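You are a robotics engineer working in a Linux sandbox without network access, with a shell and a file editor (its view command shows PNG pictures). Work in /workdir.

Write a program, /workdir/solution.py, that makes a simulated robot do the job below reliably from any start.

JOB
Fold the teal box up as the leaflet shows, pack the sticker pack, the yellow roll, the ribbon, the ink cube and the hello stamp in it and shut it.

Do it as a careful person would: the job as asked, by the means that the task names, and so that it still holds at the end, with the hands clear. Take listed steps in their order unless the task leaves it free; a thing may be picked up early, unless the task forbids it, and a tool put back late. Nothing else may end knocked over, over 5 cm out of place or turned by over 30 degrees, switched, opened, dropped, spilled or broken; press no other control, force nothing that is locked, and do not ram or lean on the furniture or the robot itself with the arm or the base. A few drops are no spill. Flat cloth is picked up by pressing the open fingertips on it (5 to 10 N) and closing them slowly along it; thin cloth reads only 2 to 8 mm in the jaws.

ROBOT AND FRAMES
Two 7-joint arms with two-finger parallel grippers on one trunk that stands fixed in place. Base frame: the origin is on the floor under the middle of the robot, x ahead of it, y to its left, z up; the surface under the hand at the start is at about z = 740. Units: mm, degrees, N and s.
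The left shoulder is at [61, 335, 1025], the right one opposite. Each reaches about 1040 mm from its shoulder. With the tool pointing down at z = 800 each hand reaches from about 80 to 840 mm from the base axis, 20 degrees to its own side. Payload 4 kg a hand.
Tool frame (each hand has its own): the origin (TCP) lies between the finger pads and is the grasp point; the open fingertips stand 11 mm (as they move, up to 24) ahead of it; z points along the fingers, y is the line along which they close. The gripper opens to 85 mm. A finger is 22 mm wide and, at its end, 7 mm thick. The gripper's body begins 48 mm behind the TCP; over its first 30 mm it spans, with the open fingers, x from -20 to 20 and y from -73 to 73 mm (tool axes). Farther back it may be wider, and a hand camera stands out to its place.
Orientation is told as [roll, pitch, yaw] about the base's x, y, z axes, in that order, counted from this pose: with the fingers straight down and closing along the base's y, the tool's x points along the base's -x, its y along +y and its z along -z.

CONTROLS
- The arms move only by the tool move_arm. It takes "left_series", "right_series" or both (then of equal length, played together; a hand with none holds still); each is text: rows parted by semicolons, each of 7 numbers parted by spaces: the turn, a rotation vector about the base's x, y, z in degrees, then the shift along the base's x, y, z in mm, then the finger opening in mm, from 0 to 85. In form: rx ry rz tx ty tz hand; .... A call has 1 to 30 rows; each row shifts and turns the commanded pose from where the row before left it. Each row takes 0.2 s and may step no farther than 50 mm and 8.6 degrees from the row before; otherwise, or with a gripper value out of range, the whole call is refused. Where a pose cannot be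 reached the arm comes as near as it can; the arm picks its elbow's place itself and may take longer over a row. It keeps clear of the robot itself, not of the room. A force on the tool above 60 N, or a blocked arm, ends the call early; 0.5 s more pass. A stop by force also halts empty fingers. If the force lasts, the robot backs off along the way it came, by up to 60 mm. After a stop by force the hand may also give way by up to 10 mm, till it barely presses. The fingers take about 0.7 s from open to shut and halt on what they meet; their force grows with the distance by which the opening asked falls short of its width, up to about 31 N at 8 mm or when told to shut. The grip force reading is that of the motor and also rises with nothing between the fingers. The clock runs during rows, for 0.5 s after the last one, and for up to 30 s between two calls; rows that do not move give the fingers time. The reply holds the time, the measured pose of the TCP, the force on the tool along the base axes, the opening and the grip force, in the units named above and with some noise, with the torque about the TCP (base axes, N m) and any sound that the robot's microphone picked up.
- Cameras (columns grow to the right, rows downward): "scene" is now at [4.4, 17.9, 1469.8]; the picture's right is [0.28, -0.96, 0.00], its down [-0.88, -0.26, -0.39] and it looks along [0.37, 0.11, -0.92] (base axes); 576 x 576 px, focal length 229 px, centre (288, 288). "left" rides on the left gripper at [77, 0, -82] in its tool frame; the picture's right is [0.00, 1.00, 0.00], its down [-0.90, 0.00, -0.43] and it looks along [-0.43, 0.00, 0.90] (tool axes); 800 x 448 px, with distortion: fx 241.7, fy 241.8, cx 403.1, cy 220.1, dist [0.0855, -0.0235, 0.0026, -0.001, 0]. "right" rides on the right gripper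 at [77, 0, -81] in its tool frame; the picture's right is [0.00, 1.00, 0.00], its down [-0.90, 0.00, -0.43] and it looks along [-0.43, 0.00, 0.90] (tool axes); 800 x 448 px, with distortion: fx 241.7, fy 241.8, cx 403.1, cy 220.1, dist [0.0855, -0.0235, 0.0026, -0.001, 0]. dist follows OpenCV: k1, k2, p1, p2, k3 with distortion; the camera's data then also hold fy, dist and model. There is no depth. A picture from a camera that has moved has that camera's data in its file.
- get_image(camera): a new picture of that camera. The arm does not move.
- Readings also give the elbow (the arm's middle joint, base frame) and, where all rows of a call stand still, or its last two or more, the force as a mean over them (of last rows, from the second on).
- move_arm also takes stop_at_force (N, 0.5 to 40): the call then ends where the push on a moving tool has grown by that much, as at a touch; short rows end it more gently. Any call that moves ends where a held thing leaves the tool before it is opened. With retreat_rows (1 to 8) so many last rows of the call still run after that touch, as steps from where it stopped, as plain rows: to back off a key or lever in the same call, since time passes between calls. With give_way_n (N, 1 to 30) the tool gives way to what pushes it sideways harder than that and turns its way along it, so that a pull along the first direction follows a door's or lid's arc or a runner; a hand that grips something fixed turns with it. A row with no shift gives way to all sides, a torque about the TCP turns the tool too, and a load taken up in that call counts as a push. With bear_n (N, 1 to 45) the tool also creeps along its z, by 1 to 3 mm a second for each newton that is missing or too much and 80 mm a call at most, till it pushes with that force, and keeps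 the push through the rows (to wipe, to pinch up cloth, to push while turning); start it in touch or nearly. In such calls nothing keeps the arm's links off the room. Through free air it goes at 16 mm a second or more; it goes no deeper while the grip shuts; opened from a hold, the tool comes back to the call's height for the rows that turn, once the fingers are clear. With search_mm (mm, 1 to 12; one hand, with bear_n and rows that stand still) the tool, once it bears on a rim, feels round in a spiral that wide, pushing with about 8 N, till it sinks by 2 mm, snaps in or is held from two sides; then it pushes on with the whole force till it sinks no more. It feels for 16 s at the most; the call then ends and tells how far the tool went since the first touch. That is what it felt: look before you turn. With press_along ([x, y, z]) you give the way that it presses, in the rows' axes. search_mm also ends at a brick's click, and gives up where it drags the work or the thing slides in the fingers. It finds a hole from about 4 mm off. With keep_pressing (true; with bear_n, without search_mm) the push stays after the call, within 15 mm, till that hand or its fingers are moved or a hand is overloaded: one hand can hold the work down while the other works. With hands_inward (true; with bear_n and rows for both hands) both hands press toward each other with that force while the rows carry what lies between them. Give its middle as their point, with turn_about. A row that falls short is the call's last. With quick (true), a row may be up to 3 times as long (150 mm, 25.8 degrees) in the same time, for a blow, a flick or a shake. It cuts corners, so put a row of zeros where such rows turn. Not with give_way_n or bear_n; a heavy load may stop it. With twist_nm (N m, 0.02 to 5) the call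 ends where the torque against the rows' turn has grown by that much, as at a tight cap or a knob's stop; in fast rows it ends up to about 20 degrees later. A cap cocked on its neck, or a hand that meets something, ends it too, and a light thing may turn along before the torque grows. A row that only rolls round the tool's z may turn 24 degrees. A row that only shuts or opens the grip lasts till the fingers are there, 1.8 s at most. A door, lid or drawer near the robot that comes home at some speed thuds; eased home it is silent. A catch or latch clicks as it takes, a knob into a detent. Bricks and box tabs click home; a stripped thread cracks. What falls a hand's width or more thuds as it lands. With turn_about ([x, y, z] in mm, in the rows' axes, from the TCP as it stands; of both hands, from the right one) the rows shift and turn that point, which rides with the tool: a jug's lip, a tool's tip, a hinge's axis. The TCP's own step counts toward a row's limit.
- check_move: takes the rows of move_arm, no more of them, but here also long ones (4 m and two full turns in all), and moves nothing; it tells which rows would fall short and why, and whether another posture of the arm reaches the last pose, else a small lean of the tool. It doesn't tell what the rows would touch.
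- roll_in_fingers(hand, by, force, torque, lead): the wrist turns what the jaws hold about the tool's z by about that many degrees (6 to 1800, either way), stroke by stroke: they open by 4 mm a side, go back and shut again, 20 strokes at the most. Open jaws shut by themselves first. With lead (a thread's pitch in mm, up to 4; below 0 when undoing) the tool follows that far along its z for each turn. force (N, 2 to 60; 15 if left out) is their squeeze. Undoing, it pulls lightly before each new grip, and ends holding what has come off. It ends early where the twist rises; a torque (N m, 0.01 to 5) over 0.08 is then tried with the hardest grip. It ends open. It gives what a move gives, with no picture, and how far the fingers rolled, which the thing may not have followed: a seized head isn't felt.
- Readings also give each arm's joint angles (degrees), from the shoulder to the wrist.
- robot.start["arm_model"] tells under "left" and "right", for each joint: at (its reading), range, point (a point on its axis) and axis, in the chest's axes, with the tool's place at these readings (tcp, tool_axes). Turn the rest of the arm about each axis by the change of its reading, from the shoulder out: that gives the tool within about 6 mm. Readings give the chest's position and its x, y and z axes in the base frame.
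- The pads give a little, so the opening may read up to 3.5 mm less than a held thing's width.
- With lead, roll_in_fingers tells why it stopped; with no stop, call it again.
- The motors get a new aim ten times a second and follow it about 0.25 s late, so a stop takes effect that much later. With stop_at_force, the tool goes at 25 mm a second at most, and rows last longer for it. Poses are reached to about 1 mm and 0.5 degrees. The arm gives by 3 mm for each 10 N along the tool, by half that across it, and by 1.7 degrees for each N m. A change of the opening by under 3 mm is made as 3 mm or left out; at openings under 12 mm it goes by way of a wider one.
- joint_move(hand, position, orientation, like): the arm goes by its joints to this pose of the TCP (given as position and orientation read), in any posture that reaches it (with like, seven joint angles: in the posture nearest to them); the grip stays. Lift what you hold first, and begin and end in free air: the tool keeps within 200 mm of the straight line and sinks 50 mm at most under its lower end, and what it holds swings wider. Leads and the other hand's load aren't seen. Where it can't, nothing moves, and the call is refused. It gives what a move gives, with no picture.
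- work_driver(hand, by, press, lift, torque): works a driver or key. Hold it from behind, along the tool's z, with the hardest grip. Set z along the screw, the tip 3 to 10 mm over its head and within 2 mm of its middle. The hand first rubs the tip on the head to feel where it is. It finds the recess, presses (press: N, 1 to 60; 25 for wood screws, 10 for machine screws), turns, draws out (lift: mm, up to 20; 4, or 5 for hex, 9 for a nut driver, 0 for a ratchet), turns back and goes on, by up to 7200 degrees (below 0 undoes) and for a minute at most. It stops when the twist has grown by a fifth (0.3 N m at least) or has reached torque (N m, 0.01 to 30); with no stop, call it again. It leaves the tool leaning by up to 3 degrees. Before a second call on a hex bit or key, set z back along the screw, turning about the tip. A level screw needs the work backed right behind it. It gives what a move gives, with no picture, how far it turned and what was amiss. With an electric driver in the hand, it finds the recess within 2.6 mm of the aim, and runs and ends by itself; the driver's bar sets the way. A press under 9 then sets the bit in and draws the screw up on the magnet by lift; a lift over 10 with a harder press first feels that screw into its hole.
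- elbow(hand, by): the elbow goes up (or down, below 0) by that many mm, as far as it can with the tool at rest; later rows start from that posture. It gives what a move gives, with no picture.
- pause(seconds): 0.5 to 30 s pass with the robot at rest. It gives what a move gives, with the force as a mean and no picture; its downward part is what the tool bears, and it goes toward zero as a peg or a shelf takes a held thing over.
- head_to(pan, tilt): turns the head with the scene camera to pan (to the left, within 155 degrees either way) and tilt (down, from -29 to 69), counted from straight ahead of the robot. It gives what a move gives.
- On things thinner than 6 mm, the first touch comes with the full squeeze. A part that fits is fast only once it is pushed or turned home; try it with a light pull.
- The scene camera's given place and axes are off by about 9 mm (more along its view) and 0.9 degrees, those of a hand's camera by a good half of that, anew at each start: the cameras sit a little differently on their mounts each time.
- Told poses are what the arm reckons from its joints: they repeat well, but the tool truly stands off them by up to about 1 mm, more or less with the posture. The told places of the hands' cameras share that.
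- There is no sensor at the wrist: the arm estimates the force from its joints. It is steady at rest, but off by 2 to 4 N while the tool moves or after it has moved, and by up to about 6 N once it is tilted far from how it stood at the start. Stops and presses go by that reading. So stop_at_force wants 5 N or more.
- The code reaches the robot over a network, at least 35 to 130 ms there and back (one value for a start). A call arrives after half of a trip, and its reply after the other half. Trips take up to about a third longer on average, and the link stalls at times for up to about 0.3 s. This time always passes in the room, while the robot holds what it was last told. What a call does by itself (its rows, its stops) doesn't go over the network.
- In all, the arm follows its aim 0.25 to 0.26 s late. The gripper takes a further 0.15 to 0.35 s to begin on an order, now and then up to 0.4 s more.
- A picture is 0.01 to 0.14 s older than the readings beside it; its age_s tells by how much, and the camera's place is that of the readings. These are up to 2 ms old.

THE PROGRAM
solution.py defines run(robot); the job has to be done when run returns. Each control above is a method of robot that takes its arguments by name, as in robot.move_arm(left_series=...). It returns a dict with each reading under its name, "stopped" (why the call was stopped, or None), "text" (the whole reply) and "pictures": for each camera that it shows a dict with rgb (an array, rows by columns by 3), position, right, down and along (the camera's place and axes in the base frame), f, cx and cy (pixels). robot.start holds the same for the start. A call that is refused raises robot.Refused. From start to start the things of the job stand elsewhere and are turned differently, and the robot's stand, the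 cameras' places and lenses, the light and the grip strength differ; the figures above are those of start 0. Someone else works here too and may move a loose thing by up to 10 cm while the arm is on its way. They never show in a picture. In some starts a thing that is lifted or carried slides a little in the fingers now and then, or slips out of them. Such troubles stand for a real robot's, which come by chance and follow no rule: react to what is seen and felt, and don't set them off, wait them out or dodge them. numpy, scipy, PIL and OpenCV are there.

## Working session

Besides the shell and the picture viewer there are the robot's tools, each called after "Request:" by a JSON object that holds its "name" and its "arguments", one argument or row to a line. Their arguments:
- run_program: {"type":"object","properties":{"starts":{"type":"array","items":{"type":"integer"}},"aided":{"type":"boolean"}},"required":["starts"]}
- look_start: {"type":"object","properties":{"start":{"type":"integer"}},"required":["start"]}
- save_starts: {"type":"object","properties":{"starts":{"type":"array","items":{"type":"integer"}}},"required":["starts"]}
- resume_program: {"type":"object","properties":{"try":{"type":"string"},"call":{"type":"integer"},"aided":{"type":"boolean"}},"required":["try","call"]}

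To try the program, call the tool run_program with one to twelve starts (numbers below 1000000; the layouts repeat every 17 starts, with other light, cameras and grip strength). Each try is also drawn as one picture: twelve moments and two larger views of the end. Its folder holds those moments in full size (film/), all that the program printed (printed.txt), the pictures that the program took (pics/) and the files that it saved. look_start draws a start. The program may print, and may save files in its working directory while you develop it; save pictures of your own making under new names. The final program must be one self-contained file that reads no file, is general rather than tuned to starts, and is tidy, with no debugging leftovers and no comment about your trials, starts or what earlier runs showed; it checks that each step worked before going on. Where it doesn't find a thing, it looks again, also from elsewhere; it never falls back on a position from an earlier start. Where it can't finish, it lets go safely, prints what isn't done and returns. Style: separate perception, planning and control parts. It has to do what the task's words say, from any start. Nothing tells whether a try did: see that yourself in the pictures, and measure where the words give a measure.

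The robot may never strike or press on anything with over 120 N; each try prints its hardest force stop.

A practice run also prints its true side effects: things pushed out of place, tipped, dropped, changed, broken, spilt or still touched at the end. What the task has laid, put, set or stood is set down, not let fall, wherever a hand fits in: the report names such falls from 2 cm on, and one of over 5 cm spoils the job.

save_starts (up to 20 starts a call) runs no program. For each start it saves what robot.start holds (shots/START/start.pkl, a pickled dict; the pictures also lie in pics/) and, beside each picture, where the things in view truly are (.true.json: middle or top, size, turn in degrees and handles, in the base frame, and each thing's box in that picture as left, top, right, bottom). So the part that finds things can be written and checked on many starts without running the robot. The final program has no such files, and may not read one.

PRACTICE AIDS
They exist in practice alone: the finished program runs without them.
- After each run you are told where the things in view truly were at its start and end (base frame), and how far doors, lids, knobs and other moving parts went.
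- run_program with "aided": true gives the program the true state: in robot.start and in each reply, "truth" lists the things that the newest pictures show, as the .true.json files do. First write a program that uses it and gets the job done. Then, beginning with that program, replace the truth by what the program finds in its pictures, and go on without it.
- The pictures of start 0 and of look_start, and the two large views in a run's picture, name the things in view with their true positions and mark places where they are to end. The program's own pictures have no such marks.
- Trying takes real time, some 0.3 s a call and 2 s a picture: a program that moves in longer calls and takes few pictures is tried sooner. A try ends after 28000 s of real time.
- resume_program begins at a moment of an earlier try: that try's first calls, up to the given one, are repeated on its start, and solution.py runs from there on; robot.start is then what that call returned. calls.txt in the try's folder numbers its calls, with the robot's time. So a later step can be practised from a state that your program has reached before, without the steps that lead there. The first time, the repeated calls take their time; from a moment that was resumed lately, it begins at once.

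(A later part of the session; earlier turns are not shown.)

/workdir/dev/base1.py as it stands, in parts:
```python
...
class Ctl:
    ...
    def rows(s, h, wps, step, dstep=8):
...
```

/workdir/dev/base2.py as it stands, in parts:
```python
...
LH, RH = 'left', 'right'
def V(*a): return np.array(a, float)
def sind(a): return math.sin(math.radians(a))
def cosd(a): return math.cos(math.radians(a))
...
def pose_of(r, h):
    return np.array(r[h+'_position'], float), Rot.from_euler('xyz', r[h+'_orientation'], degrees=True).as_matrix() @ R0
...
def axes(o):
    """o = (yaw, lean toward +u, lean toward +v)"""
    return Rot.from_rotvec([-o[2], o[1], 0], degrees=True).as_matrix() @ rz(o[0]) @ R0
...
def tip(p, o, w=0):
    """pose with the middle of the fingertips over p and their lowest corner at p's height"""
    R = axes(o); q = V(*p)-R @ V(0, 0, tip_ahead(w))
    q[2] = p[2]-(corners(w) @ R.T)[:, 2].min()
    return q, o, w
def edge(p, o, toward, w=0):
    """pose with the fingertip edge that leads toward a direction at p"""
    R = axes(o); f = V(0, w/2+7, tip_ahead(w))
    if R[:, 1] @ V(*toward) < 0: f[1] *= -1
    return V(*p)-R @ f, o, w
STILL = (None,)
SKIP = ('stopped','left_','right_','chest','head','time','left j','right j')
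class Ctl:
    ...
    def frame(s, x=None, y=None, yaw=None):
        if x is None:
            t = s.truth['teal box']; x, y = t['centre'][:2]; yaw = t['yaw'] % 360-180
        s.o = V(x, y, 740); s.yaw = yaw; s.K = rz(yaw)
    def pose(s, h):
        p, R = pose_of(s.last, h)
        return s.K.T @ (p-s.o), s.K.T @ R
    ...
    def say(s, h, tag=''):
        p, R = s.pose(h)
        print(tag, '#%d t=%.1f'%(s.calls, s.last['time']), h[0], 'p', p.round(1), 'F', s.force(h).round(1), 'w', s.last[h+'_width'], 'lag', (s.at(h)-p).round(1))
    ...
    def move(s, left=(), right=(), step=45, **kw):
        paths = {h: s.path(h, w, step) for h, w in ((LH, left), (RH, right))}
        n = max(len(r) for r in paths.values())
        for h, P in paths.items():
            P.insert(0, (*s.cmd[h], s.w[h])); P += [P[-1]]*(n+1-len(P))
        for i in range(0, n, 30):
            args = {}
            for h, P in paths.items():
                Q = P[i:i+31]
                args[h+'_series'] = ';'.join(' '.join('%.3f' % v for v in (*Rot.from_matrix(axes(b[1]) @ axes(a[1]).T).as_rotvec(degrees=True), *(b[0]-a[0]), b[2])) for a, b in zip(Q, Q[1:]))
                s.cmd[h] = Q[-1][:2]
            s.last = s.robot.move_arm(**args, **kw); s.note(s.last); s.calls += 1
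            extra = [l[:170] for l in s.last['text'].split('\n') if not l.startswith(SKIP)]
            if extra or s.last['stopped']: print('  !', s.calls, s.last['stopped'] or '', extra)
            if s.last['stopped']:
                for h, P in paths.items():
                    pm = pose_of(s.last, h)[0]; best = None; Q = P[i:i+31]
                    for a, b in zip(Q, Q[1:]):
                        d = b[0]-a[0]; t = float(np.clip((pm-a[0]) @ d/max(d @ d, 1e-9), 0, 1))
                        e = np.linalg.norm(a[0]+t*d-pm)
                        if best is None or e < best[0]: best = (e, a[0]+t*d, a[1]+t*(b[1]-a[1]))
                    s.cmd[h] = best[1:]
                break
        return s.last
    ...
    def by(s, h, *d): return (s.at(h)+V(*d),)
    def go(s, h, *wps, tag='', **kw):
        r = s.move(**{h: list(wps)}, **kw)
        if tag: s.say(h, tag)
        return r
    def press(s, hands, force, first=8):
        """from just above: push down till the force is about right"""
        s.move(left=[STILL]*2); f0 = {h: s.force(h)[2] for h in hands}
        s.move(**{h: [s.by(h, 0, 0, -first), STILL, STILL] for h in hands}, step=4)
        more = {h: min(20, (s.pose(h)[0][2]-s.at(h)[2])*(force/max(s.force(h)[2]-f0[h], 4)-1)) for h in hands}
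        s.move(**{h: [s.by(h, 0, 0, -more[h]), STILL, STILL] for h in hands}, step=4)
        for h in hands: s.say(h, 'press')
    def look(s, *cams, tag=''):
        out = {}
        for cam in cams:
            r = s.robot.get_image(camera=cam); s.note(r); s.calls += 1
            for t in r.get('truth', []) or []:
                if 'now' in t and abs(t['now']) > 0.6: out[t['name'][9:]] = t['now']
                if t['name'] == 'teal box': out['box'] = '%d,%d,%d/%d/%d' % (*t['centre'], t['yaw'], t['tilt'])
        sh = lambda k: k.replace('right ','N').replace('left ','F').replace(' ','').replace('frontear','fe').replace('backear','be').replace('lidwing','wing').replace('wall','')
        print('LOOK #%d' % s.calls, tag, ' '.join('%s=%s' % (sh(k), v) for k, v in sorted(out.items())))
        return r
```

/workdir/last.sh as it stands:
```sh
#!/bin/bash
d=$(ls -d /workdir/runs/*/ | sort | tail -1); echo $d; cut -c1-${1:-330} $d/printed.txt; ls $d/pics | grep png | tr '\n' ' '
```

Request:
{"name": "run_program", "arguments": {
  "starts": [14],
  "aided": true
}}

```text
start 14: the program ran to its end; ended at 93 s after 48 calls; force stops 0; side effects: none; picture: runs/018_start14/film.png
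truly, at the start (base frame, mm): teal box middle [493.0, -213.0, 741.0], turned 179.0 degrees; sticker pack middle [442.0, 82.0, 748.0], turned -137.0 degrees; teal box inside top [493.0, -215.0, 743.0], turned 179.0 degrees; yellow roll middle [559.0, 100.0, 751.0], turned 87.0 degrees; ribbon middle [347.0, 65.0, 749.0], turned 105.0 degrees; ink cube middle [412.0, 184.0, 749.0], turned 37.0 degrees; hello stamp middle [506.0, 185.0, 750.0], turned -159.0 degrees; black thumb nut middle [550.0, 400.0, 867.0], turned -90.0 degrees; white drive gear middle [550.0, 400.0, 853.0], turned -90.0 degrees; orange collar middle [550.0, 400.0, 841.0], turned -90.0 degrees; new roller middle [500.0, 280.0, 754.0], turned -90.0 degrees; ball bearing middle [550.0, 400.0, 829.0], turned -90.0 degrees; brass sleeve middle [550.0, 400.0, 815.0], turned -90.0 degrees; green guide wheel middle [550.0, 400.0, 801.0], turned -90.0 degrees; worn roller middle [550.0, 400.0, 782.0], turned -90.0 degrees; teal box front wall middle [494.0, -109.0, 741.0], turned to -0.0 degrees (shut 90.0, open 0.0)
truly, at the end (base frame, mm): teal box middle [431.0, -228.0, 742.0], turned 179.0 degrees; sticker pack middle [442.0, 82.0, 748.0], turned -137.0 degrees; teal box inside top [431.0, -229.0, 743.0], turned 179.0 degrees; yellow roll middle [559.0, 100.0, 751.0], turned 87.0 degrees; ribbon middle [347.0, 65.0, 749.0], turned 105.0 degrees; ink cube middle [412.0, 184.0, 749.0], turned 37.0 degrees; hello stamp middle [506.0, 185.0, 750.0], turned -159.0 degrees; teal box front wall middle [432.0, -123.0, 742.0], turned to 0.0 degrees (shut 90.0, open 0.0); teal box left side middle [540.0, -230.0, 742.0], turned to -0.0 degrees (shut 90.0, open 0.0); teal box wall top middle [433.0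, -97.0, 742.0], turned to 0.0 degrees (shut 90.0, open 0.0); teal box left back ear middle [538.0, -333.0, 742.0], turned to 0.2 degrees (shut 90.0, open 0.0); teal box inner wall middle [433.0, -72.0, 742.0], turned to 0.0 degrees (shut 90.0, open 0.0); teal box left front ear middle [542.0, -123.0, 742.0], turned to 0.0 degrees (shut 90.0, open 0.0); teal box right front ear middle [324.0, -119.0, 742.0], turned to 0.0 degrees (shut 90.0, open 0.0); teal box right side middle [321.0, -226.0, 742.0], turned to 0.1 degrees (shut 90.0, open 0.0); teal box back wall middle [429.0, -332.0, 742.0], turned to -0.0 degrees (shut 90.0, open 0.0)
truly, parts that move: teal box front wall turns from 90 (shut) to 0 (open) degrees: -0 at the start, -0 to -0 on the way, 0 at the end; teal box lid turns from 90 (shut) to 0 (open) degrees: 0 at the start, -0.1 to 0 on the way, -0.1 at the end; teal box lid flap turns from 90 (shut) to 0 (open) degrees: 0 at the start, 0 to 0.3 on the way, 0.3 at the end; teal box wall top turns from 90 (shut) to 0 (open) degrees: -0 at the start, -0 to -0 on the way, 0 at the end; teal box right lid wing turns from 90 (shut) to 0 (open) degrees: 0 at the start, 0 to 0.2 on the way, 0.2 at the end; teal box left lid wing turns from 90 (shut) to 0 (open) degrees: 0 at the start, 0 to 0.4 on the way, 0.4 at the end; teal box back wall turns from 90 (shut) to 0 (open) degrees: -0 at the start, -0 to 0.1 on the way, -0 at the end; teal box right side turns from 90 (shut) to 0 (open) degrees: 0 at the start, 0 to 0.1 on the way, 0.1 at the end
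press #4 t=7.9 l p [-0.2 37.8 28.9] F [-3.9  4.3 12. ] w 0.0 lag [ 0.2  0.5 -7.5]
press #4 t=7.9 r p [   0.  -208.8   28.4] F [-2.9 -2.  11. ] w 0.0 lag [-0.   0.5 -5.3]
slid #5 t=11.1 l p [-78.   19.6  28.9] F [3.6 2.2 9.4] w 0.0 lag [-5.4  0.2 -7.5]
slid #5 t=11.1 r p [ -74.8 -227.5   28.5] F [ 6.9 -2.8  9.2] w 0.0 lag [-4.2  0.8 -5.4]
LOOK #7  box=438,-227,741/178/0
press #12 t=25.8 r p [  0.5 -61.5  27.9] F [-3.4 -2.2 24.3] w 31.2 lag [-0.5 -0.3 -9.8]
  ! 13  ["left hand out of reach, approached as far as the arm can: row 3 (row 3: the arm would meet the robot's body; short by 11.0 mm and 0.0 degrees)"]
under #15 t=30.4 l p [-139.     0.2   75.7] F [-0.5 -0.  -0.5] w 0.0 lag [ -0.6  -0.2 -44.7]
LOOK #16  box=438,-227,741/178/0
60 #17 t=32.7 l p [-114.7    0.3   99.5] F [-0.5  0.7 -0.4] w 0.0 lag [ -1.2  -0.3 -43.4]
over #18 t=37.0 l p [-59.9  36.7  78.1] F [-1.7  0.   0.7] w 0.0 lag [ -0.7  -0.6 -43.6]
LOOK #20 held box=438,-227,741/178/0
LOOK #22 rest box=438,-227,741/178/0
  ! 24 stopped in row 3 (right hand): the held thing left the tool; the commanded pose is now the measured one []
press #30 t=66.0 l p [ 0.6 56.3 44.7] F [-1.4 -0.4  0.8] w 30.0 lag [ -0.6   0.6 -42.7]
LOOK #31  box=438,-227,741/178/0
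table #33 t=69.0 r p [146.1   1.   23.8] F [-4.6 -1.3  7.3] w 0.0 lag [ 0.2 -1.  -3. ]
z0 -0.0
push #34 t=71.0 r p [134.3   0.6  23.8] F [ 3.4 -1.3  0.6] w 0.0 lag [-2.  -0.6 -1. ]
lift #35 t=73.0 r p [132.7   0.8  31.4] F [-1.1 -1.  -3.5] w 0.0 lag [-0.4 -0.8  0.4]
LOOK #36  box=431,-228,742/179/0
LOOK #38  box=431,-228,742/179/0
in #39 t=77.1 r p [137.3   0.7  24.1] F [ 4.6 -3.  -1.5] w 0.0 lag [-0.2 -0.7 -0.5]
40 #40 t=79.5 r p [125.8   0.4  46.4] F [-1.4 -2.1 -1.4] w 0.0 lag [ 0.8 -0.4  0.2]
LOOK #41  box=431,-228,742/179/0
over #43 t=84.9 r p [ 60.9 -35.7  33.8] F [0.3 0.8 0.6] w 0.0 lag [-0.2 -0.4  0.7]
LOOK #45 held box=431,-228,742/179/0
LOOK #47 rest box=431,-228,742/179/0
LOOK #48  box=431,-228,742/179/0
```

```bash
cd /workdir; ./last.sh
```

```text
/workdir/runs/018_start14/
press #4 t=7.9 l p [-0.2 37.8 28.9] F [-3.9  4.3 12. ] w 0.0 lag [ 0.2  0.5 -7.5]
press #4 t=7.9 r p [   0.  -208.8   28.4] F [-2.9 -2.  11. ] w 0.0 lag [-0.   0.5 -5.3]
slid #5 t=11.1 l p [-78.   19.6  28.9] F [3.6 2.2 9.4] w 0.0 lag [-5.4  0.2 -7.5]
slid #5 t=11.1 r p [ -74.8 -227.5   28.5] F [ 6.9 -2.8  9.2] w 0.0 lag [-4.2  0.8 -5.4]
LOOK #7  box=438,-227,741/178/0
press #12 t=25.8 r p [  0.5 -61.5  27.9] F [-3.4 -2.2 24.3] w 31.2 lag [-0.5 -0.3 -9.8]
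  ! 13  ["left hand out of reach, approached as far as the arm can: row 3 (row 3: the arm would meet the robot's body; short by 11.0 mm and 0.0 degrees)"]
under #15 t=30.4 l p [-139.     0.2   75.7] F [-0.5 -0.  -0.5] w 0.0 lag [ -0.6  -0.2 -44.7]
LOOK #16  box=438,-227,741/178/0
60 #17 t=32.7 l p [-114.7    0.3   99.5] F [-0.5  0.7 -0.4] w 0.0 lag [ -1.2  -0.3 -43.4]
over #18 t=37.0 l p [-59.9  36.7  78.1] F [-1.7  0.   0.7] w 0.0 lag [ -0.7  -0.6 -43.6]
LOOK #20 held box=438,-227,741/178/0
LOOK #22 rest box=438,-227,741/178/0
  ! 24 stopped in row 3 (right hand): the held thing left the tool; the commanded pose is now the measured one []
press #30 t=66.0 l p [ 0.6 56.3 44.7] F [-1.4 -0.4  0.8] w 30.0 lag [ -0.6   0.6 -42.7]
LOOK #31  box=438,-227,741/178/0
table #33 t=69.0 r p [146.1   1.   23.8] F [-4.6 -1.3  7.3] w 0.0 lag [ 0.2 -1.  -3. ]
z0 -0.0
push #34 t=71.0 r p [134.3   0.6  23.8] F [ 3.4 -1.3  0.6] w 0.0 lag [-2.  -0.6 -1. ]
lift #35 t=73.0 r p [132.7   0.8  31.4] F [-1.1 -1.  -3.5] w 0.0 lag [-0.4 -0.8  0.4]
LOOK #36  box=431,-228,742/179/0
LOOK #38  box=431,-228,742/179/0
in #39 t=77.1 r p [137.3   0.7  24.1] F [ 4.6 -3.  -1.5] w 0.0 lag [-0.2 -0.7 -0.5]
40 #40 t=79.5 r p [125.8   0.4  46.4] F [-1.4 -2.1 -1.4] w 0.0 lag [ 0.8 -0.4  0.2]
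LOOK #41  box=431,-228,742/179/0
over #43 t=84.9 r p [ 60.9 -35.7  33.8] F [0.3 0.8 0.6] w 0.0 lag [-0.2 -0.4  0.7]
LOOK #45 held box=431,-228,742/179/0
LOOK #47 rest box=431,-228,742/179/0
LOOK #48  box=431,-228,742/179/0
000_left.png 000_right.png 000_scene.png 009_right.png 020_right.png 026_right.png 028_right.png 040_left.png 047_left.png 049_left.png 053_left.png 059_left.png 061_left.png 062_scene.png 
```

```bash
cd /workdir && cat > dev/e5.py <<'EOF'
def chk(c, h, wps):
    p0, o0 = c.cmd[h]; rows = []
    for p, o, w in wps:
        p = c.o+c.K @ V(*p); o = V(*o)
        n = int(max(1, math.ceil(np.linalg.norm(o-o0)/60)))
        for k in range(n):
            a, b = o0+(o-o0)*k/n, o0+(o-o0)*(k+1)/n
            rows.append((*Rot.from_matrix(axes(b) @ axes(a).T).as_rotvec(degrees=True), *((p-p0)/n), w))
        p0, o0 = p, o
    return c.robot.check_move(**{h+'_series': ';'.join(' '.join('%.2f' % v for v in r) for r in rows)})
def run(robot):
    c = Ctl(robot); c.frame(0,0,0)
    c.go(RH, ((520,-420,280), (-90,0,-20), 0))
    first = True
    for yaw in (270, 90):
      for y in (-140, -230, -320):
        for lu, lv in ((-25,0), (-10,0), (0,0), (-10,20), (-25,20), (-10,-15)):
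            s = ''
            for x in (160,190,220,250,280,310):
                P = edge((x,y,5), (yaw,lu,lv), (1,0,0))
                r = chk(c, LH, [((400,100,200), (yaw,0,0), 0), (V(P[0][0],P[0][1],120), P[1], 0), P])
                t = r['text']
                if first: print(r.keys(), t); first = False
                s += ' ' + ('ok ' if 'short' not in t else ('BODY' if 'body' in t else 'lim') + ('*' if 'nother posture' in t and 'no other' not in t.lower() else ''))
            print(yaw, y, lu, lv, s)
    print(t)
EOF
cat dev/base2.py dev/e5.py > solution.py
```

```text
(no output)
```

Request:
{"name": "run_program", "arguments": {
  "starts": [14]
}}

```text
start 14: the program ran to its end; ended at 28 s after 217 calls; force stops 0; side effects: none; picture: runs/019_start14/film.png
truly, at the start (base frame, mm): teal box middle [493.0, -213.0, 741.0], turned 179.0 degrees; sticker pack middle [442.0, 82.0, 748.0], turned -137.0 degrees; teal box inside top [493.0, -215.0, 743.0], turned 179.0 degrees; yellow roll middle [559.0, 100.0, 751.0], turned 87.0 degrees; ribbon middle [347.0, 65.0, 749.0], turned 105.0 degrees; ink cube middle [412.0, 184.0, 749.0], turned 37.0 degrees; hello stamp middle [506.0, 185.0, 750.0], turned -159.0 degrees; black thumb nut middle [550.0, 400.0, 867.0], turned -90.0 degrees; white drive gear middle [550.0, 400.0, 853.0], turned -90.0 degrees; orange collar middle [550.0, 400.0, 841.0], turned -90.0 degrees; new roller middle [500.0, 280.0, 754.0], turned -90.0 degrees; ball bearing middle [550.0, 400.0, 829.0], turned -90.0 degrees; brass sleeve middle [550.0, 400.0, 815.0], turned -90.0 degrees; green guide wheel middle [550.0, 400.0, 801.0], turned -90.0 degrees; worn roller middle [550.0, 400.0,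 782.0], turned -90.0 degrees; teal box front wall middle [494.0, -109.0, 741.0], turned to -0.0 degrees (shut 90.0, open 0.0)
truly, at the end (base frame, mm): teal box middle [493.0, -213.0, 741.0], turned 179.0 degrees; sticker pack middle [442.0, 82.0, 748.0], turned -137.0 degrees; teal box inside top [493.0, -215.0, 743.0], turned 179.0 degrees; yellow roll middle [559.0, 100.0, 751.0], turned 87.0 degrees; ribbon middle [347.0, 65.0, 749.0], turned 105.0 degrees; ink cube middle [412.0, 184.0, 749.0], turned 37.0 degrees; hello stamp middle [506.0, 185.0, 750.0], turned -159.0 degrees; black thumb nut middle [550.0, 400.0, 867.0], turned -90.0 degrees; white drive gear middle [550.0, 400.0, 853.0], turned -90.0 degrees; orange collar middle [550.0, 400.0, 841.0], turned -90.0 degrees; new roller middle [500.0, 280.0, 754.0], turned -90.0 degrees; ball bearing middle [550.0, 400.0, 829.0], turned -90.0 degrees; brass sleeve middle [550.0, 400.0, 815.0], turned -90.0 degrees; green guide wheel middle [550.0, 400.0, 801.0], turned -90.0 degrees; teal box lid middle [491.0, -417.0, 741.0], turned to 0.0 degrees (shut 90.0, open 0.0); teal box left lid wing middle [590.0, -421.0, 741.0], turned to 0.0 degrees (shut 90.0, open 0.0)
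truly, parts that move: teal box front wall turns from 90 (shut) to 0 (open) degrees: -0 at the start, -0 to -0 on the way, -0 at the end; teal box lid turns from 90 (shut) to 0 (open) degrees: 0 at the start, 0 to 0 on the way, 0 at the end; teal box left lid wing turns from 90 (shut) to 0 (open) degrees: 0 at the start, 0 to 0 on the way, 0 at the end
dict_keys(['stopped', 'text', 'left hand would fall short', 'pictures']) left hand would fall short: row 6, 7 (row 6: the arm would meet the robot's body; short by 70.0 mm and 5.0 degrees; no clear posture reaches the last pose from here; it does with the tool turned by [0.0, 15.0, 0.0] degrees about the base axes)
270 -140 -25 0  BODY BODY BODY BODY* BODY* BODY*
270 -140 -10 0  ok  ok  ok  ok  ok  ok 
270 -140 0 0  ok  ok  ok  ok  ok  ok 
270 -140 -10 20  ok  ok  ok  ok  ok  ok 
270 -140 -25 20  BODY BODY BODY BODY* ok  ok 
270 -140 -10 -15  ok  ok  ok  ok  ok  ok 
270 -230 -25 0  BODY BODY BODY BODY* BODY* ok 
270 -230 -10 0  BODY* ok  ok  ok  ok  ok 
270 -230 0 0  ok  ok  ok  ok  ok  ok 
270 -230 -10 20  ok  ok  ok  ok  ok  ok 
270 -230 -25 20  BODY BODY BODY BODY* BODY* BODY*
270 -230 -10 -15  lim lim lim ok  ok  ok 
270 -320 -25 0  BODY BODY BODY BODY lim lim
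270 -320 -10 0  lim BODY lim ok  ok  ok 
270 -320 0 0  BODY BODY ok  ok  ok  ok 
270 -320 -10 20  BODY BODY ok  ok  ok  ok 
270 -320 -25 20  BODY BODY BODY BODY* BODY* ok 
270 -320 -10 -15  lim lim lim lim lim lim
90 -140 -25 0  BODY BODY BODY ok  ok  ok 
90 -140 -10 0  ok  ok  ok  ok  ok  ok 
90 -140 0 0  ok  ok  ok  ok  ok  ok 
90 -140 -10 20  ok  ok  ok  ok  ok  ok 
90 -140 -25 20  BODY BODY BODY ok  ok  ok 
90 -140 -10 -15  ok  ok  ok  ok  ok  ok 
90 -230 -25 0  lim lim lim ok  ok  ok 
90 -230 -10 0  lim lim* ok  ok  ok  ok 
90 -230 0 0  lim* ok  ok  ok  ok  ok 
90 -230 -10 20  ok  ok  ok  ok  ok  ok 
90 -230 -25 20  BODY BODY BODY ok  ok  ok 
90 -230 -10 -15  lim lim lim ok  ok  ok 
90 -320 -25 0  lim lim lim lim lim lim
90 -320 -10 0  lim BODY lim ok  ok  ok 
90 -320 0 0  BODY BODY ok  ok  ok  ok 
90 -320 -10 20  lim lim ok  ok  ok  ok 
90 -320 -25 20  lim lim lim ok  ok  ok 
90 -320 -10 -15  lim lim lim lim lim lim
left hand would fall short: row 3, 4 (row 3: joint 4 at its end (1 is at the shoulder); short by 36.0 mm and 2.0 degrees; no clear posture reaches the last pose from here; it does with the tool turned by [-15.0, 0.0, -3.0] degrees about the base axes)
```

View /workdir/runs/018_start14/film.png

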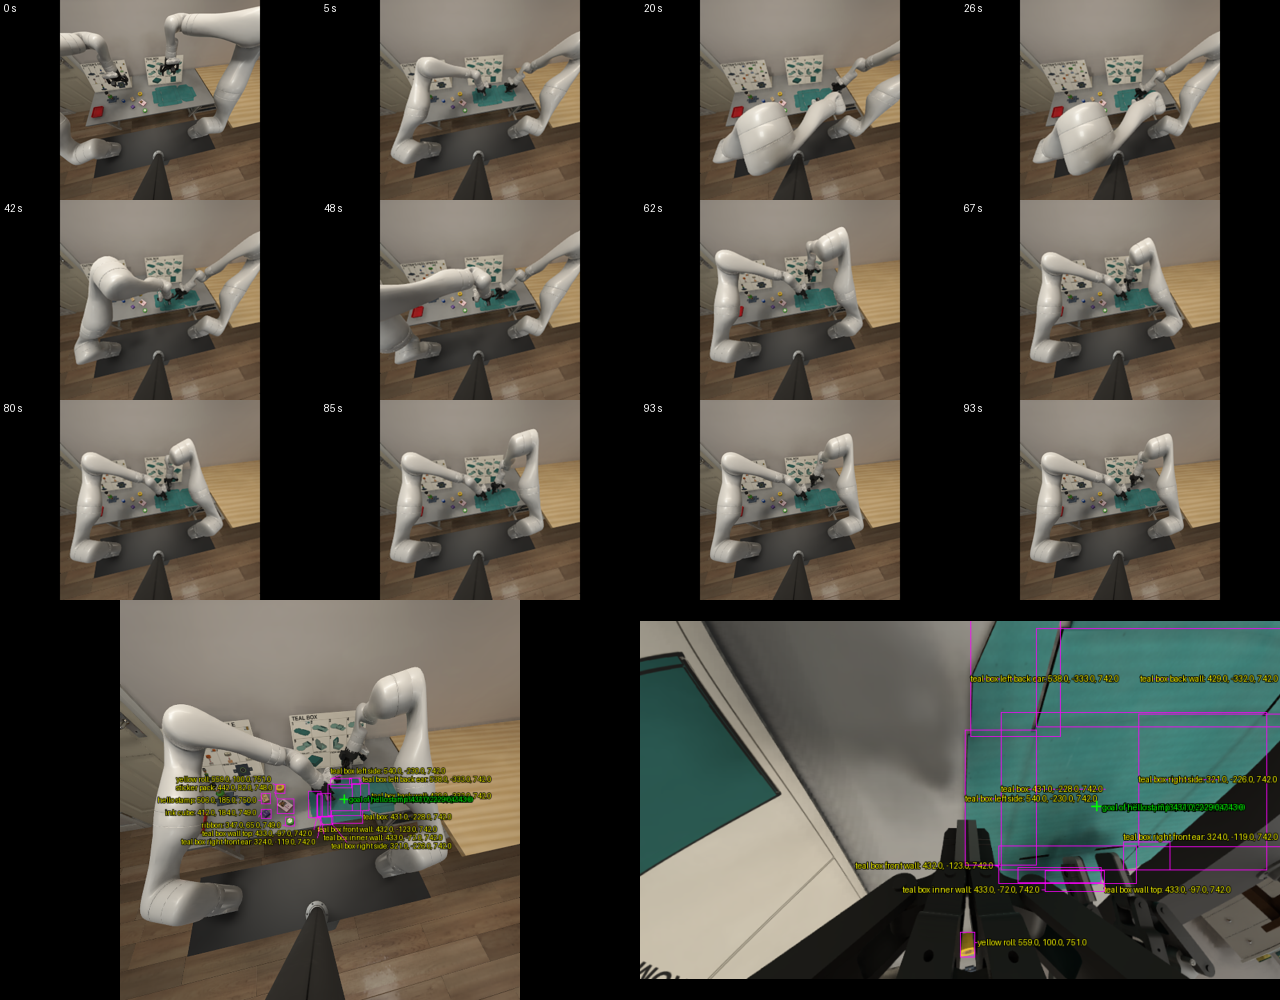

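```bash
cd /workdir && python3 - <<'EOF'
s=open('dev/base2.py').read()
s=s.replace("""            if s.last['stopped']:
                for h, P in paths.items():""","""            if 'out of reach' in s.last['text'] or 'commanded pose is now' in (s.last['stopped'] or ''):
                raise RuntimeError('short')
            if s.last['stopped']:
                for h, P in paths.items():""")
s=s.replace("print('LOOK #%d' % s.calls, tag,","print('LOOK #%d %ds' % (s.calls, time.time()-T0), tag,").replace("STILL = (None,)","STILL = (None,)\nT0 = time.time()")
open('dev/base2.py','w').write(s)
EOF
cat > dev/steps.py <<'EOF'
def other(h): return LH if h == RH else RH
def hover(P, z): return (V(P[0][0], P[0][1], z), *P[1:])
def holder(h, u, v, yaw=None):
    return tip((u,v,4), (-90 if yaw is None else yaw,0,-30) if h == RH else (90 if yaw is None else yaw,0,30))
def hold(c, h, P, force=28):
    c.go(h, hover(P,45), P)
    c.press((h,), force)
def unhold(c, h, z=110):
    c.go(h, (V(*c.at(h)[:2], 35),), step=8)
    c.go(h, (V(*c.at(h)[:2], z),))
class Fold:
    """a panel that lies flat: hinge point, outward direction, length; worked by hand h"""
    def __init__(s, h, hinge, out, length, yaw, along=(0,0,0), lean=0, lean0=0):
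        s.h, s.hinge, s.out, s.len, s.yaw, s.along, s.lean, s.lean0 = h, V(*hinge, 0), V(*out, 0), length, yaw, V(*along), lean, lean0
    def at(s, d, z, lean=10, k=0):
        side = s.along/max(np.linalg.norm(s.along), 1e-9)
        l = lean*s.out+(s.lean0+(s.lean-s.lean0)*k)*side
        o = (s.yaw, l[0], l[1])
        P = edge(s.hinge+s.out*d+s.along*k+V(0,0,z), o, -s.out)
        P[0][2] += 11*abs(sind(s.lean0+(s.lean-s.lean0)*k))
        return P
    def arc(s, a):
        r = s.len-7
        return s.at(r*cosd(a)+2*sind(a), 1.5+r*sind(a)-2*cosd(a), k=min(1, max(0, (a-60)/50)))
def crack(c, f, push=7, rise=8):
    h, n = f.h, f.len
    c.go(h, f.at(n+6, 14, 3))
    c.go(h, f.at(n+6, -2.5, 3), STILL, STILL, step=6, tag='table')
    z0 = c.pose(h)[0][2]-f.at(n+6, 0.7, 3)[0][2]
    print('z0', round(z0,1))
    c.go(h, f.at(n+6, z0, 3), f.at(n-push, z0, 3), STILL, STILL, step=4, tag='push')
    c.go(h, f.at(n-push, z0+rise, 3), STILL, STILL, step=2, tag='lift')
    c.look(other(h))
    c.go(h, f.at(n+6, z0+rise, 3), step=4)
    c.look(other(h))
    return z0
def swing(c, f, z0, top):
    h, n = f.h, f.len
    c.go(h, f.at(n+6, z0+2), f.at(n-5, z0+2), STILL, STILL, step=4, tag='in')
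    c.go(h, *[f.at(n*cosd(a)-5, max(2.8, n*sind(a)-5)) for a in (10,15,20,25,32,40,50,60)], STILL, STILL, tag='60')
    c.go(h, *[f.arc(a) for a in range(70, top, 8)], f.arc(top), *[STILL]*15, tag='over')
    c.look(other(h), tag='held')
    c.go(h, *[f.arc(a) for a in range(top-12, 99, -12)], f.at(8, n-5, k=1), f.at(30, n-3, k=1), step=12)
    c.look(other(h), tag='rest')
def carry(c, h, grip, x, y, yaw=0):
    """pinch a wall and move the box's middle to x, y"""
    c.go(h, hover((grip[0], grip[1], 45), 90), (grip[0], grip[1], 45))
    c.go(h, (None, None, 0), STILL, tag='pinch')
def shift(c, h, x, y):
    p = c.at(h); o = c.cmd[h][1]; o = (o[0]-c.yaw, *(c.K[:2,:2].T @ o[1:]))
    c.frame(x, y, 0)
    c.go(h, (p, o), STILL, step=20)
    c.go(h, (None, None, 40), STILL)
EOF
cat > dev/e4.py <<'EOF'
def run(robot):
    c = Ctl(robot); c.frame()
    near = Fold(LH, (-86,0), (-1,0), 45, 270, (0,30,0), 15)
    far = Fold(RH, (86,0), (1,0), 45, -270, (0,-30,0), 15)
    H = holder(RH, 0, -50)
    c.move(left=[hover(near.at(51,0,3), 150)], right=[hover(H, 200), hover(H, 100)])
    hold(c, RH, H)
    c.look(RH); c.frame()
    z0 = crack(c, near)
    swing(c, near, z0, 166)
    G = tip((-86,20,15), (270,0,10), 45)
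    c.go(LH, hover(near.at(30,42,k=1), 85), hover(G, 85), G)
    c.move(left=[(None, None, 0), STILL, STILL], right=[(V(*c.at(RH)[:2], 35),), (V(*c.at(RH)[:2], 110),)], step=25)
    c.say(LH, 'pinch')
    c.move(right=[(V(0,-170,150), (-180,0,-15))])
    shift(c, LH, 410, -230)
    H = holder(LH, 0, 45)
    c.go(LH, c.by(LH,0,0,70))
    c.move(left=[(V(-40,140,150), (180,0,15), 0), hover(H, 100)], right=[(V(100,-100,150), (-270,0,0)), hover(far.at(51,0,3), 100)])
    hold(c, LH, H)
    c.look(LH); c.frame()
    z0 = crack(c, far)
    swing(c, far, z0, 166)
EOF
cat dev/base2.py dev/steps.py dev/e4.py > solution.py
```

```text
(no output)
```

Request:
{"name": "run_program", "arguments": {
  "starts": [14],
  "aided": true
}}

```text
start 14: the program ran to its end; ended at 81 s after 45 calls; force stops 0; side effects: order is still touched; order right side is still touched; picture: runs/020_start14/film.png
truly, at the start (base frame, mm): teal box middle [493.0, -213.0, 741.0], turned 179.0 degrees; sticker pack middle [442.0, 82.0, 748.0], turned -137.0 degrees; teal box inside top [493.0, -215.0, 743.0], turned 179.0 degrees; yellow roll middle [559.0, 100.0, 751.0], turned 87.0 degrees; ribbon middle [347.0, 65.0, 749.0], turned 105.0 degrees; ink cube middle [412.0, 184.0, 749.0], turned 37.0 degrees; hello stamp middle [506.0, 185.0, 750.0], turned -159.0 degrees; black thumb nut middle [550.0, 400.0, 867.0], turned -90.0 degrees; white drive gear middle [550.0, 400.0, 853.0], turned -90.0 degrees; orange collar middle [550.0, 400.0, 841.0], turned -90.0 degrees; new roller middle [500.0, 280.0, 754.0], turned -90.0 degrees; ball bearing middle [550.0, 400.0, 829.0], turned -90.0 degrees; brass sleeve middle [550.0, 400.0, 815.0], turned -90.0 degrees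; green guide wheel middle [550.0, 400.0, 801.0], turned -90.0 degrees; worn roller middle [550.0, 400.0, 782.0], turned -90.0 degrees; teal box front wall middle [494.0, -109.0, 741.0], turned to -0.0 degrees (shut 90.0, open 0.0)
truly, at the end (base frame, mm): teal box middle [495.0, -217.0, 742.0], turned 179.0 degrees; sticker pack middle [442.0, 82.0, 748.0], turned -137.0 degrees; teal box inside top [495.0, -219.0, 743.0], turned 179.0 degrees; yellow roll middle [559.0, 100.0, 751.0], turned 87.0 degrees; ribbon middle [347.0, 65.0, 749.0], turned 105.0 degrees; ink cube middle [412.0, 184.0, 749.0], turned 37.0 degrees; hello stamp middle [506.0, 185.0, 750.0], turned -159.0 degrees; teal box right side middle [386.0, -215.0, 742.0], turned to 1.1 degrees (shut 90.0, open 0.0); teal box left side middle [604.0, -218.0, 747.0], turned to 13.7 degrees (shut 90.0, open 0.0); teal box right front ear middle [387.0, -109.0, 742.0], turned to 0.7 degrees (shut 90.0, open 0.0); teal box left back ear middle [602.0, -322.0, 747.0], turned to 0.1 degrees (shut 90.0, open 0.0); teal box front wall middle [496.0, -113.0, 742.0], turned to 1.1 degrees (shut 90.0, open 0.0); teal box wall top middle [497.0, -87.0, 743.0], turned to -0.0 degrees (shut 90.0, open 0.0); teal box leaflet middle [767.0, -223.0, 873.0], turned -93.0 degrees; teal box inner wall middle [497.0, -61.0, 743.0], turned to -0.0 degrees (shut 90.0, open 0.0); teal box right back ear middle [385.0, -319.0, 742.0], turned to 0.1 degrees (shut 90.0, open 0.0)
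truly, parts that move: teal box front wall turns from 90 (shut) to 0 (open) degrees: -0 at the start, -0 to 1.2 on the way, 1.1 at the end; teal box back wall turns from 90 (shut) to 0 (open) degrees: -0 at the start, -0 to 0.2 on the way, 0.1 at the end; teal box right back ear turns from 90 (shut) to 0 (open) degrees: 0 at the start, 0 to 0.1 on the way, 0.1 at the end; teal box left back ear turns from 90 (shut) to 0 (open) degrees: 0 at the start, 0 to 0.1 on the way, 0.1 at the end; teal box right side turns from 90 (shut) to 0 (open) degrees: 0 at the start, 0 to 1.7 on the way, 1.1 at the end; teal box left side turns from 90 (shut) to 0 (open) degrees: 0 at the start, 0 to 13.7 on the way, 13.7 at the end; teal box right front ear turns from 90 (shut) to 0 (open) degrees: -0 at the start, -0 to 0.7 on the way, 0.7 at the end; teal box lid turns from 90 (shut) to 0 (open) degrees: 0 at the start, -0.1 to 0 on the way, -0.1 at the end
press #6 t=13.6 r p [ -0.5 -62.7  28.3] F [-4.7 -3.5 27.9] w 0.0 lag [  0.5   0.6 -12.4]
LOOK #7 20s  box=493,-213,741/179/0
table #9 t=16.6 l p [-147.3    0.2   24.5] F [0.7 2.3 3.5] w 0.0 lag [ 2.1 -0.2 -3.2]
z0 -0.0
push #10 t=18.6 l p [-134.7   -0.3   26.9] F [-2.8 -0.5  3.1] w 0.0 lag [ 2.5  0.3 -3.1]
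lift #11 t=20.4 l p [-134.3    0.2   33.5] F [0.8 1.7 0.3] w 0.0 lag [ 2.1 -0.2 -1.7]
LOOK #12 36s  box=493,-213,741/179/0
LOOK #14 41s  box=493,-213,741/179/0
in #15 t=24.1 l p [-138.9   -0.2   26.7] F [0.1 1.1 0.1] w 0.0 lag [ 1.8  0.2 -2.1]
60 #16 t=26.9 l p [-116.1    0.2   58.8] F [-1.   0.9 -0.1] w 0.0 lag [ 1.5 -0.2 -2.2]
over #17 t=33.1 l p [-62.7  36.4  39.2] F [-0.7  0.9  0.3] w 0.0 lag [ 2.1 -0.3 -1.9]
LOOK #18 63s held box=493,-213,741/179/0
LOOK #20 69s rest box=494,-213,741/179/0
pinch #22 t=38.8 l p [-87.1  24.2  39.9] F [-0.7  0.7  0.1] w 0.0 lag [ 1.1 -0.4 -1.4]
press #31 t=58.9 l p [-1.  56.2 28.3] F [-8.5 11.3 40. ] w 0.0 lag [  1.    0.9 -25.8]
LOOK #32 102s  box=494,-214,742/179/0
table #34 t=61.9 r p [145.9  -0.4  24. ] F [-1.8  0.8  3.6] w 0.0 lag [-0.7  0.4 -2.7]
z0 -0.5
push #35 t=63.9 r p [137.6  -1.   24.7] F [ 9.6 -0.6 -2.4] w 0.0 lag [-5.4  1.  -1.4]
lift #36 t=65.8 r p [137.6  -1.   32.4] F [ 7.9 -0.4 -4. ] w 0.0 lag [-5.4  1.  -1.1]
LOOK #37 118s  box=494,-215,744/179/2 Fside=3.3 Nside=1.7
LOOK #39 122s  box=494,-215,742/179/0 Fside=1.0 Nside=1.2
in #40 t=69.5 r p [140.8  -1.3  25.6] F [ 5.3 -0.7 -3.1] w 0.0 lag [-3.7  1.3 -1.5]
60 #41 t=72.1 r p [114.9  -0.8  56.6] F [-0.2 -1.1 -3.2] w 0.0 lag [-0.3  0.8  0. ]
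over #42 t=78.3 r p [ 60.9 -36.4  37.3] F [ 0.3  0.2 -1.6] w 0.0 lag [-0.3  0.4  0. ]
LOOK #43 148s held box=495,-217,742/179/0 front=1.1 Fside=13.7 Nfe=0.7 Nside=1.1
LOOK #45 156s rest box=495,-217,742/179/0 front=1.1 Fside=13.7 Nfe=0.7 Nside=1.1
```

```bash
cd /workdir && python3 - <<'EOF'
s=open('dev/steps.py').read()
a=s.index('def crack'); b=s.index('def carry')
s=s[:a]+'''def settle(c, h, *wps):
    c.go(h, *wps, STILL, STILL)
    print('settle', h, (c.at(h)-c.pose(h)[0]).round(1))
    c.cmd[h] = (pose_of(c.last, h)[0], c.cmd[h][1])
def crack(c, f, push=7, rise=7):
    h, n = f.h, f.len
    settle(c, h, f.at(n+6, 12, 3))
    c.go(h, f.at(n+6, -2, 3), f.at(n-push, -2, 3), STILL, STILL, step=4, tag='push')
    z0 = c.pose(h)[0][2]-f.at(n+6, 0.7, 3)[0][2]
    print('z0', round(z0,1))
    c.go(h, f.at(n-push, z0+0.7+rise, 3), STILL, STILL, step=3, tag='lift')
    c.look(other(h))
    c.go(h, f.at(n+6, z0+0.7+rise, 3), step=4)
    c.look(other(h))
    return z0
def swing(c, f, z0, top):
    h, n = f.h, f.len
    c.go(h, f.at(n+6, z0+1), f.at(n-5, z0+1), STILL, STILL, step=4, tag='in')
    c.go(h, *[f.at(n*cosd(a)-5, max(2.8, n*sind(a)-5)) for a in (10,15,20,25,32,40,50,60)], STILL, STILL, tag='60')
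    c.go(h, *[f.arc(a) for a in range(70, top, 8)], f.arc(top), *[STILL]*15, tag='over')
    c.look(other(h), tag='held')
    c.go(h, *[f.arc(a) for a in range(top-12, 99, -12)], f.at(8, n-5, k=1), f.at(30, n-3, k=1), step=12)
    c.look(other(h), tag='rest')
'''+s[b:]
open('dev/steps.py','w').write(s)
EOF
cat dev/base2.py dev/steps.py dev/e4.py > solution.py
```

```text
(no output)
```

Request:
{"name": "run_program", "arguments": {
  "starts": [14],
  "aided": true
}}

```text
start 14: the program ran to its end; ended at 80 s after 43 calls; force stops 0; side effects: order is still touched; order right side is still touched; picture: runs/021_start14/film.png
truly, at the start (base frame, mm): teal box middle [493.0, -213.0, 741.0], turned 179.0 degrees; sticker pack middle [442.0, 82.0, 748.0], turned -137.0 degrees; teal box inside top [493.0, -215.0, 743.0], turned 179.0 degrees; yellow roll middle [559.0, 100.0, 751.0], turned 87.0 degrees; ribbon middle [347.0, 65.0, 749.0], turned 105.0 degrees; ink cube middle [412.0, 184.0, 749.0], turned 37.0 degrees; hello stamp middle [506.0, 185.0, 750.0], turned -159.0 degrees; black thumb nut middle [550.0, 400.0, 867.0], turned -90.0 degrees; white drive gear middle [550.0, 400.0, 853.0], turned -90.0 degrees; orange collar middle [550.0, 400.0, 841.0], turned -90.0 degrees; new roller middle [500.0, 280.0, 754.0], turned -90.0 degrees; ball bearing middle [550.0, 400.0, 829.0], turned -90.0 degrees; brass sleeve middle [550.0, 400.0, 815.0], turned -90.0 degrees; green guide wheel middle [550.0, 400.0, 801.0], turned -90.0 degrees; worn roller middle [550.0, 400.0, 782.0], turned -90.0 degrees; teal box front wall middle [494.0, -109.0, 741.0], turned to -0.0 degrees (shut 90.0, open 0.0)
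truly, at the end (base frame, mm): teal box middle [495.0, -216.0, 742.0], turned 179.0 degrees; sticker pack middle [442.0, 82.0, 748.0], turned -137.0 degrees; teal box inside top [495.0, -218.0, 743.0], turned 179.0 degrees; yellow roll middle [559.0, 100.0, 751.0], turned 87.0 degrees; ribbon middle [347.0, 65.0, 749.0], turned 105.0 degrees; ink cube middle [412.0, 184.0, 749.0], turned 37.0 degrees; hello stamp middle [506.0, 185.0, 750.0], turned -159.0 degrees; teal box right side middle [386.0, -214.0, 742.0], turned to 1.3 degrees (shut 90.0, open 0.0); teal box left side middle [605.0, -218.0, 742.0], turned to -0.2 degrees (shut 90.0, open 0.0); teal box right front ear middle [388.0, -107.0, 742.0], turned to 0.1 degrees (shut 90.0, open 0.0); teal box left back ear middle [603.0, -321.0, 742.0], turned to 0.1 degrees (shut 90.0, open 0.0); teal box front wall middle [497.0, -112.0, 742.0], turned to 0.4 degrees (shut 90.0, open 0.0); teal box wall top middle [497.0, -86.0, 742.0], turned to -0.0 degrees (shut 90.0, open 0.0); teal box leaflet middle [767.0, -223.0, 873.0], turned -93.0 degrees; teal box right back ear middle [385.0, -318.0, 742.0], turned to 0.1 degrees (shut 90.0, open 0.0); teal box inner wall middle [498.0, -60.0, 742.0], turned to -0.0 degrees (shut 90.0, open 0.0)
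truly, parts that move: teal box front wall turns from 90 (shut) to 0 (open) degrees: -0 at the start, -0 to 0.4 on the way, 0.4 at the end; teal box back wall turns from 90 (shut) to 0 (open) degrees: -0 at the start, -0 to 0.2 on the way, 0.1 at the end; teal box right back ear turns from 90 (shut) to 0 (open) degrees: 0 at the start, 0 to 0.1 on the way, 0.1 at the end; teal box left back ear turns from 90 (shut) to 0 (open) degrees: 0 at the start, 0 to 0.2 on the way, 0.1 at the end; teal box right side turns from 90 (shut) to 0 (open) degrees: 0 at the start, 0 to 5.6 on the way, 1.3 at the end; teal box left side turns from 90 (shut) to 0 (open) degrees: 0 at the start, -0.2 to 3.8 on the way, -0.2 at the end; teal box right front ear turns from 90 (shut) to 0 (open) degrees: -0 at the start, -0 to 0.1 on the way, 0.1 at the end; teal box lid turns from 90 (shut) to 0 (open) degrees: 0 at the start, -0.2 to 0 on the way, -0.1 at the end
press #6 t=13.6 r p [ -0.3 -63.1  28.1] F [-5.2 -3.7 27.4] w 0.0 lag [  0.3   1.  -12.4]
LOOK #7 19s  box=493,-213,741/179/0
settle left [ 2.1 -0.9 -1.8]
push #9 t=17.9 l p [-137.8   -1.6   24.1] F [-8.   1.6  7.8] w 0.0 lag [ 5.5  1.6 -2.3]
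z0 -0.4
lift #10 t=19.8 l p [-137.    -1.1   28.7] F [-5.2 -0.9 -1.3] w 0.0 lag [4.7 1.1 2.4]
LOOK #11 33s  box=494,-213,741/179/0 Nside=5.6
LOOK #13 37s  box=494,-213,741/179/0 Nside=1.0
in #14 t=23.7 l p [-139.8   -1.2   24.5] F [-4.5  0.2  3.3] w 0.0 lag [ 2.7  1.2 -1.3]
60 #15 t=26.3 l p [-114.5   -0.3   56.1] F [-0.6  0.8 -0.1] w 0.0 lag [-0.1  0.3  0.5]
over #16 t=32.5 l p [-60.   35.6  37.6] F [-0.7  0.1 -0.2] w 0.0 lag [-0.6  0.5 -0.3]
LOOK #17 60s held box=494,-213,741/179/0 Nside=0.7
LOOK #19 66s rest box=494,-213,741/179/0 Nside=0.7
pinch #21 t=38.4 l p [-85.2  23.2  38.4] F [-0.5  1.2  0.5] w 0.0 lag [-0.8  0.6  0.1]
press #30 t=57.4 l p [ 1.  55.3 28.6] F [-6.   9.2 31.8] w 0.0 lag [ -1.    1.8 -20.8]
LOOK #31 99s  box=494,-214,742/179/0 Nside=0.7
settle right [0.6 0.3 0.3]
push #33 t=61.8 r p [137.9  -0.4  24. ] F [ 9.4  1.2 -0.7] w 0.0 lag [-5.7  0.4 -2.2]
z0 -0.5
lift #34 t=63.6 r p [137.6  -0.6  32.7] F [ 8.   0.1 -4.1] w 0.0 lag [-5.4  0.6 -1.7]
LOOK #35 112s  box=494,-214,744/179/2 Fside=3.8 Nside=1.7
LOOK #37 116s  box=495,-214,742/179/0 Fside=0.8 Nside=1.3
in #38 t=67.5 r p [138.7   0.4  25.7] F [ 1.3 -1.6 -0.7] w 0.0 lag [-1.6 -0.4 -2.6]
60 #39 t=70.2 r p [114.6   0.4  57.6] F [-0.2 -0.4 -4.7] w 0.0 lag [-0.  -0.4 -1. ]
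over #40 t=76.4 r p [ 60.8 -35.6  38.2] F [-0.6 -1.  -1.8] w 0.0 lag [-0.2 -0.4 -0.9]
LOOK #41 134s held box=495,-216,742/179/0 Nside=1.3
LOOK #43 140s rest box=495,-216,742/179/0 Nside=1.3
```

```bash
cd /workdir && python3 - <<'EOF'
s=open('dev/steps.py').read()
s=s.replace("def crack(c, f, push=7, rise=7):","def crack(c, f, push=11, rise=15):")
s=s.replace("c.go(h, f.at(n-push, z0+0.7+rise, 3), STILL, STILL, step=3, tag='lift')","c.go(h, f.at(n-push-1, z0+0.7+rise, 3), STILL, STILL, step=4, tag='lift')")
open('dev/steps.py','w').write(s)
EOF
cat > dev/e6.py <<'EOF'
def run(robot):
    c = Ctl(robot); c.frame()
    near = Fold(LH, (-86,0), (-1,0), 45, 270, (0,30,0), 15)
    z0 = crack(c, near)
    swing(c, near, z0, 166)
EOF
cat dev/base2.py dev/steps.py dev/e6.py > solution.py; head -9 runs/021*/calls.txt
```

```text
1 6.7 s move_arm
2 8.5 s move_arm
3 9.7 s move_arm
4 10.7 s move_arm
5 12.1 s move_arm
6 13.6 s move_arm
7 13.7 s get_image
8 15.3 s move_arm
9 17.9 s move_arm
```

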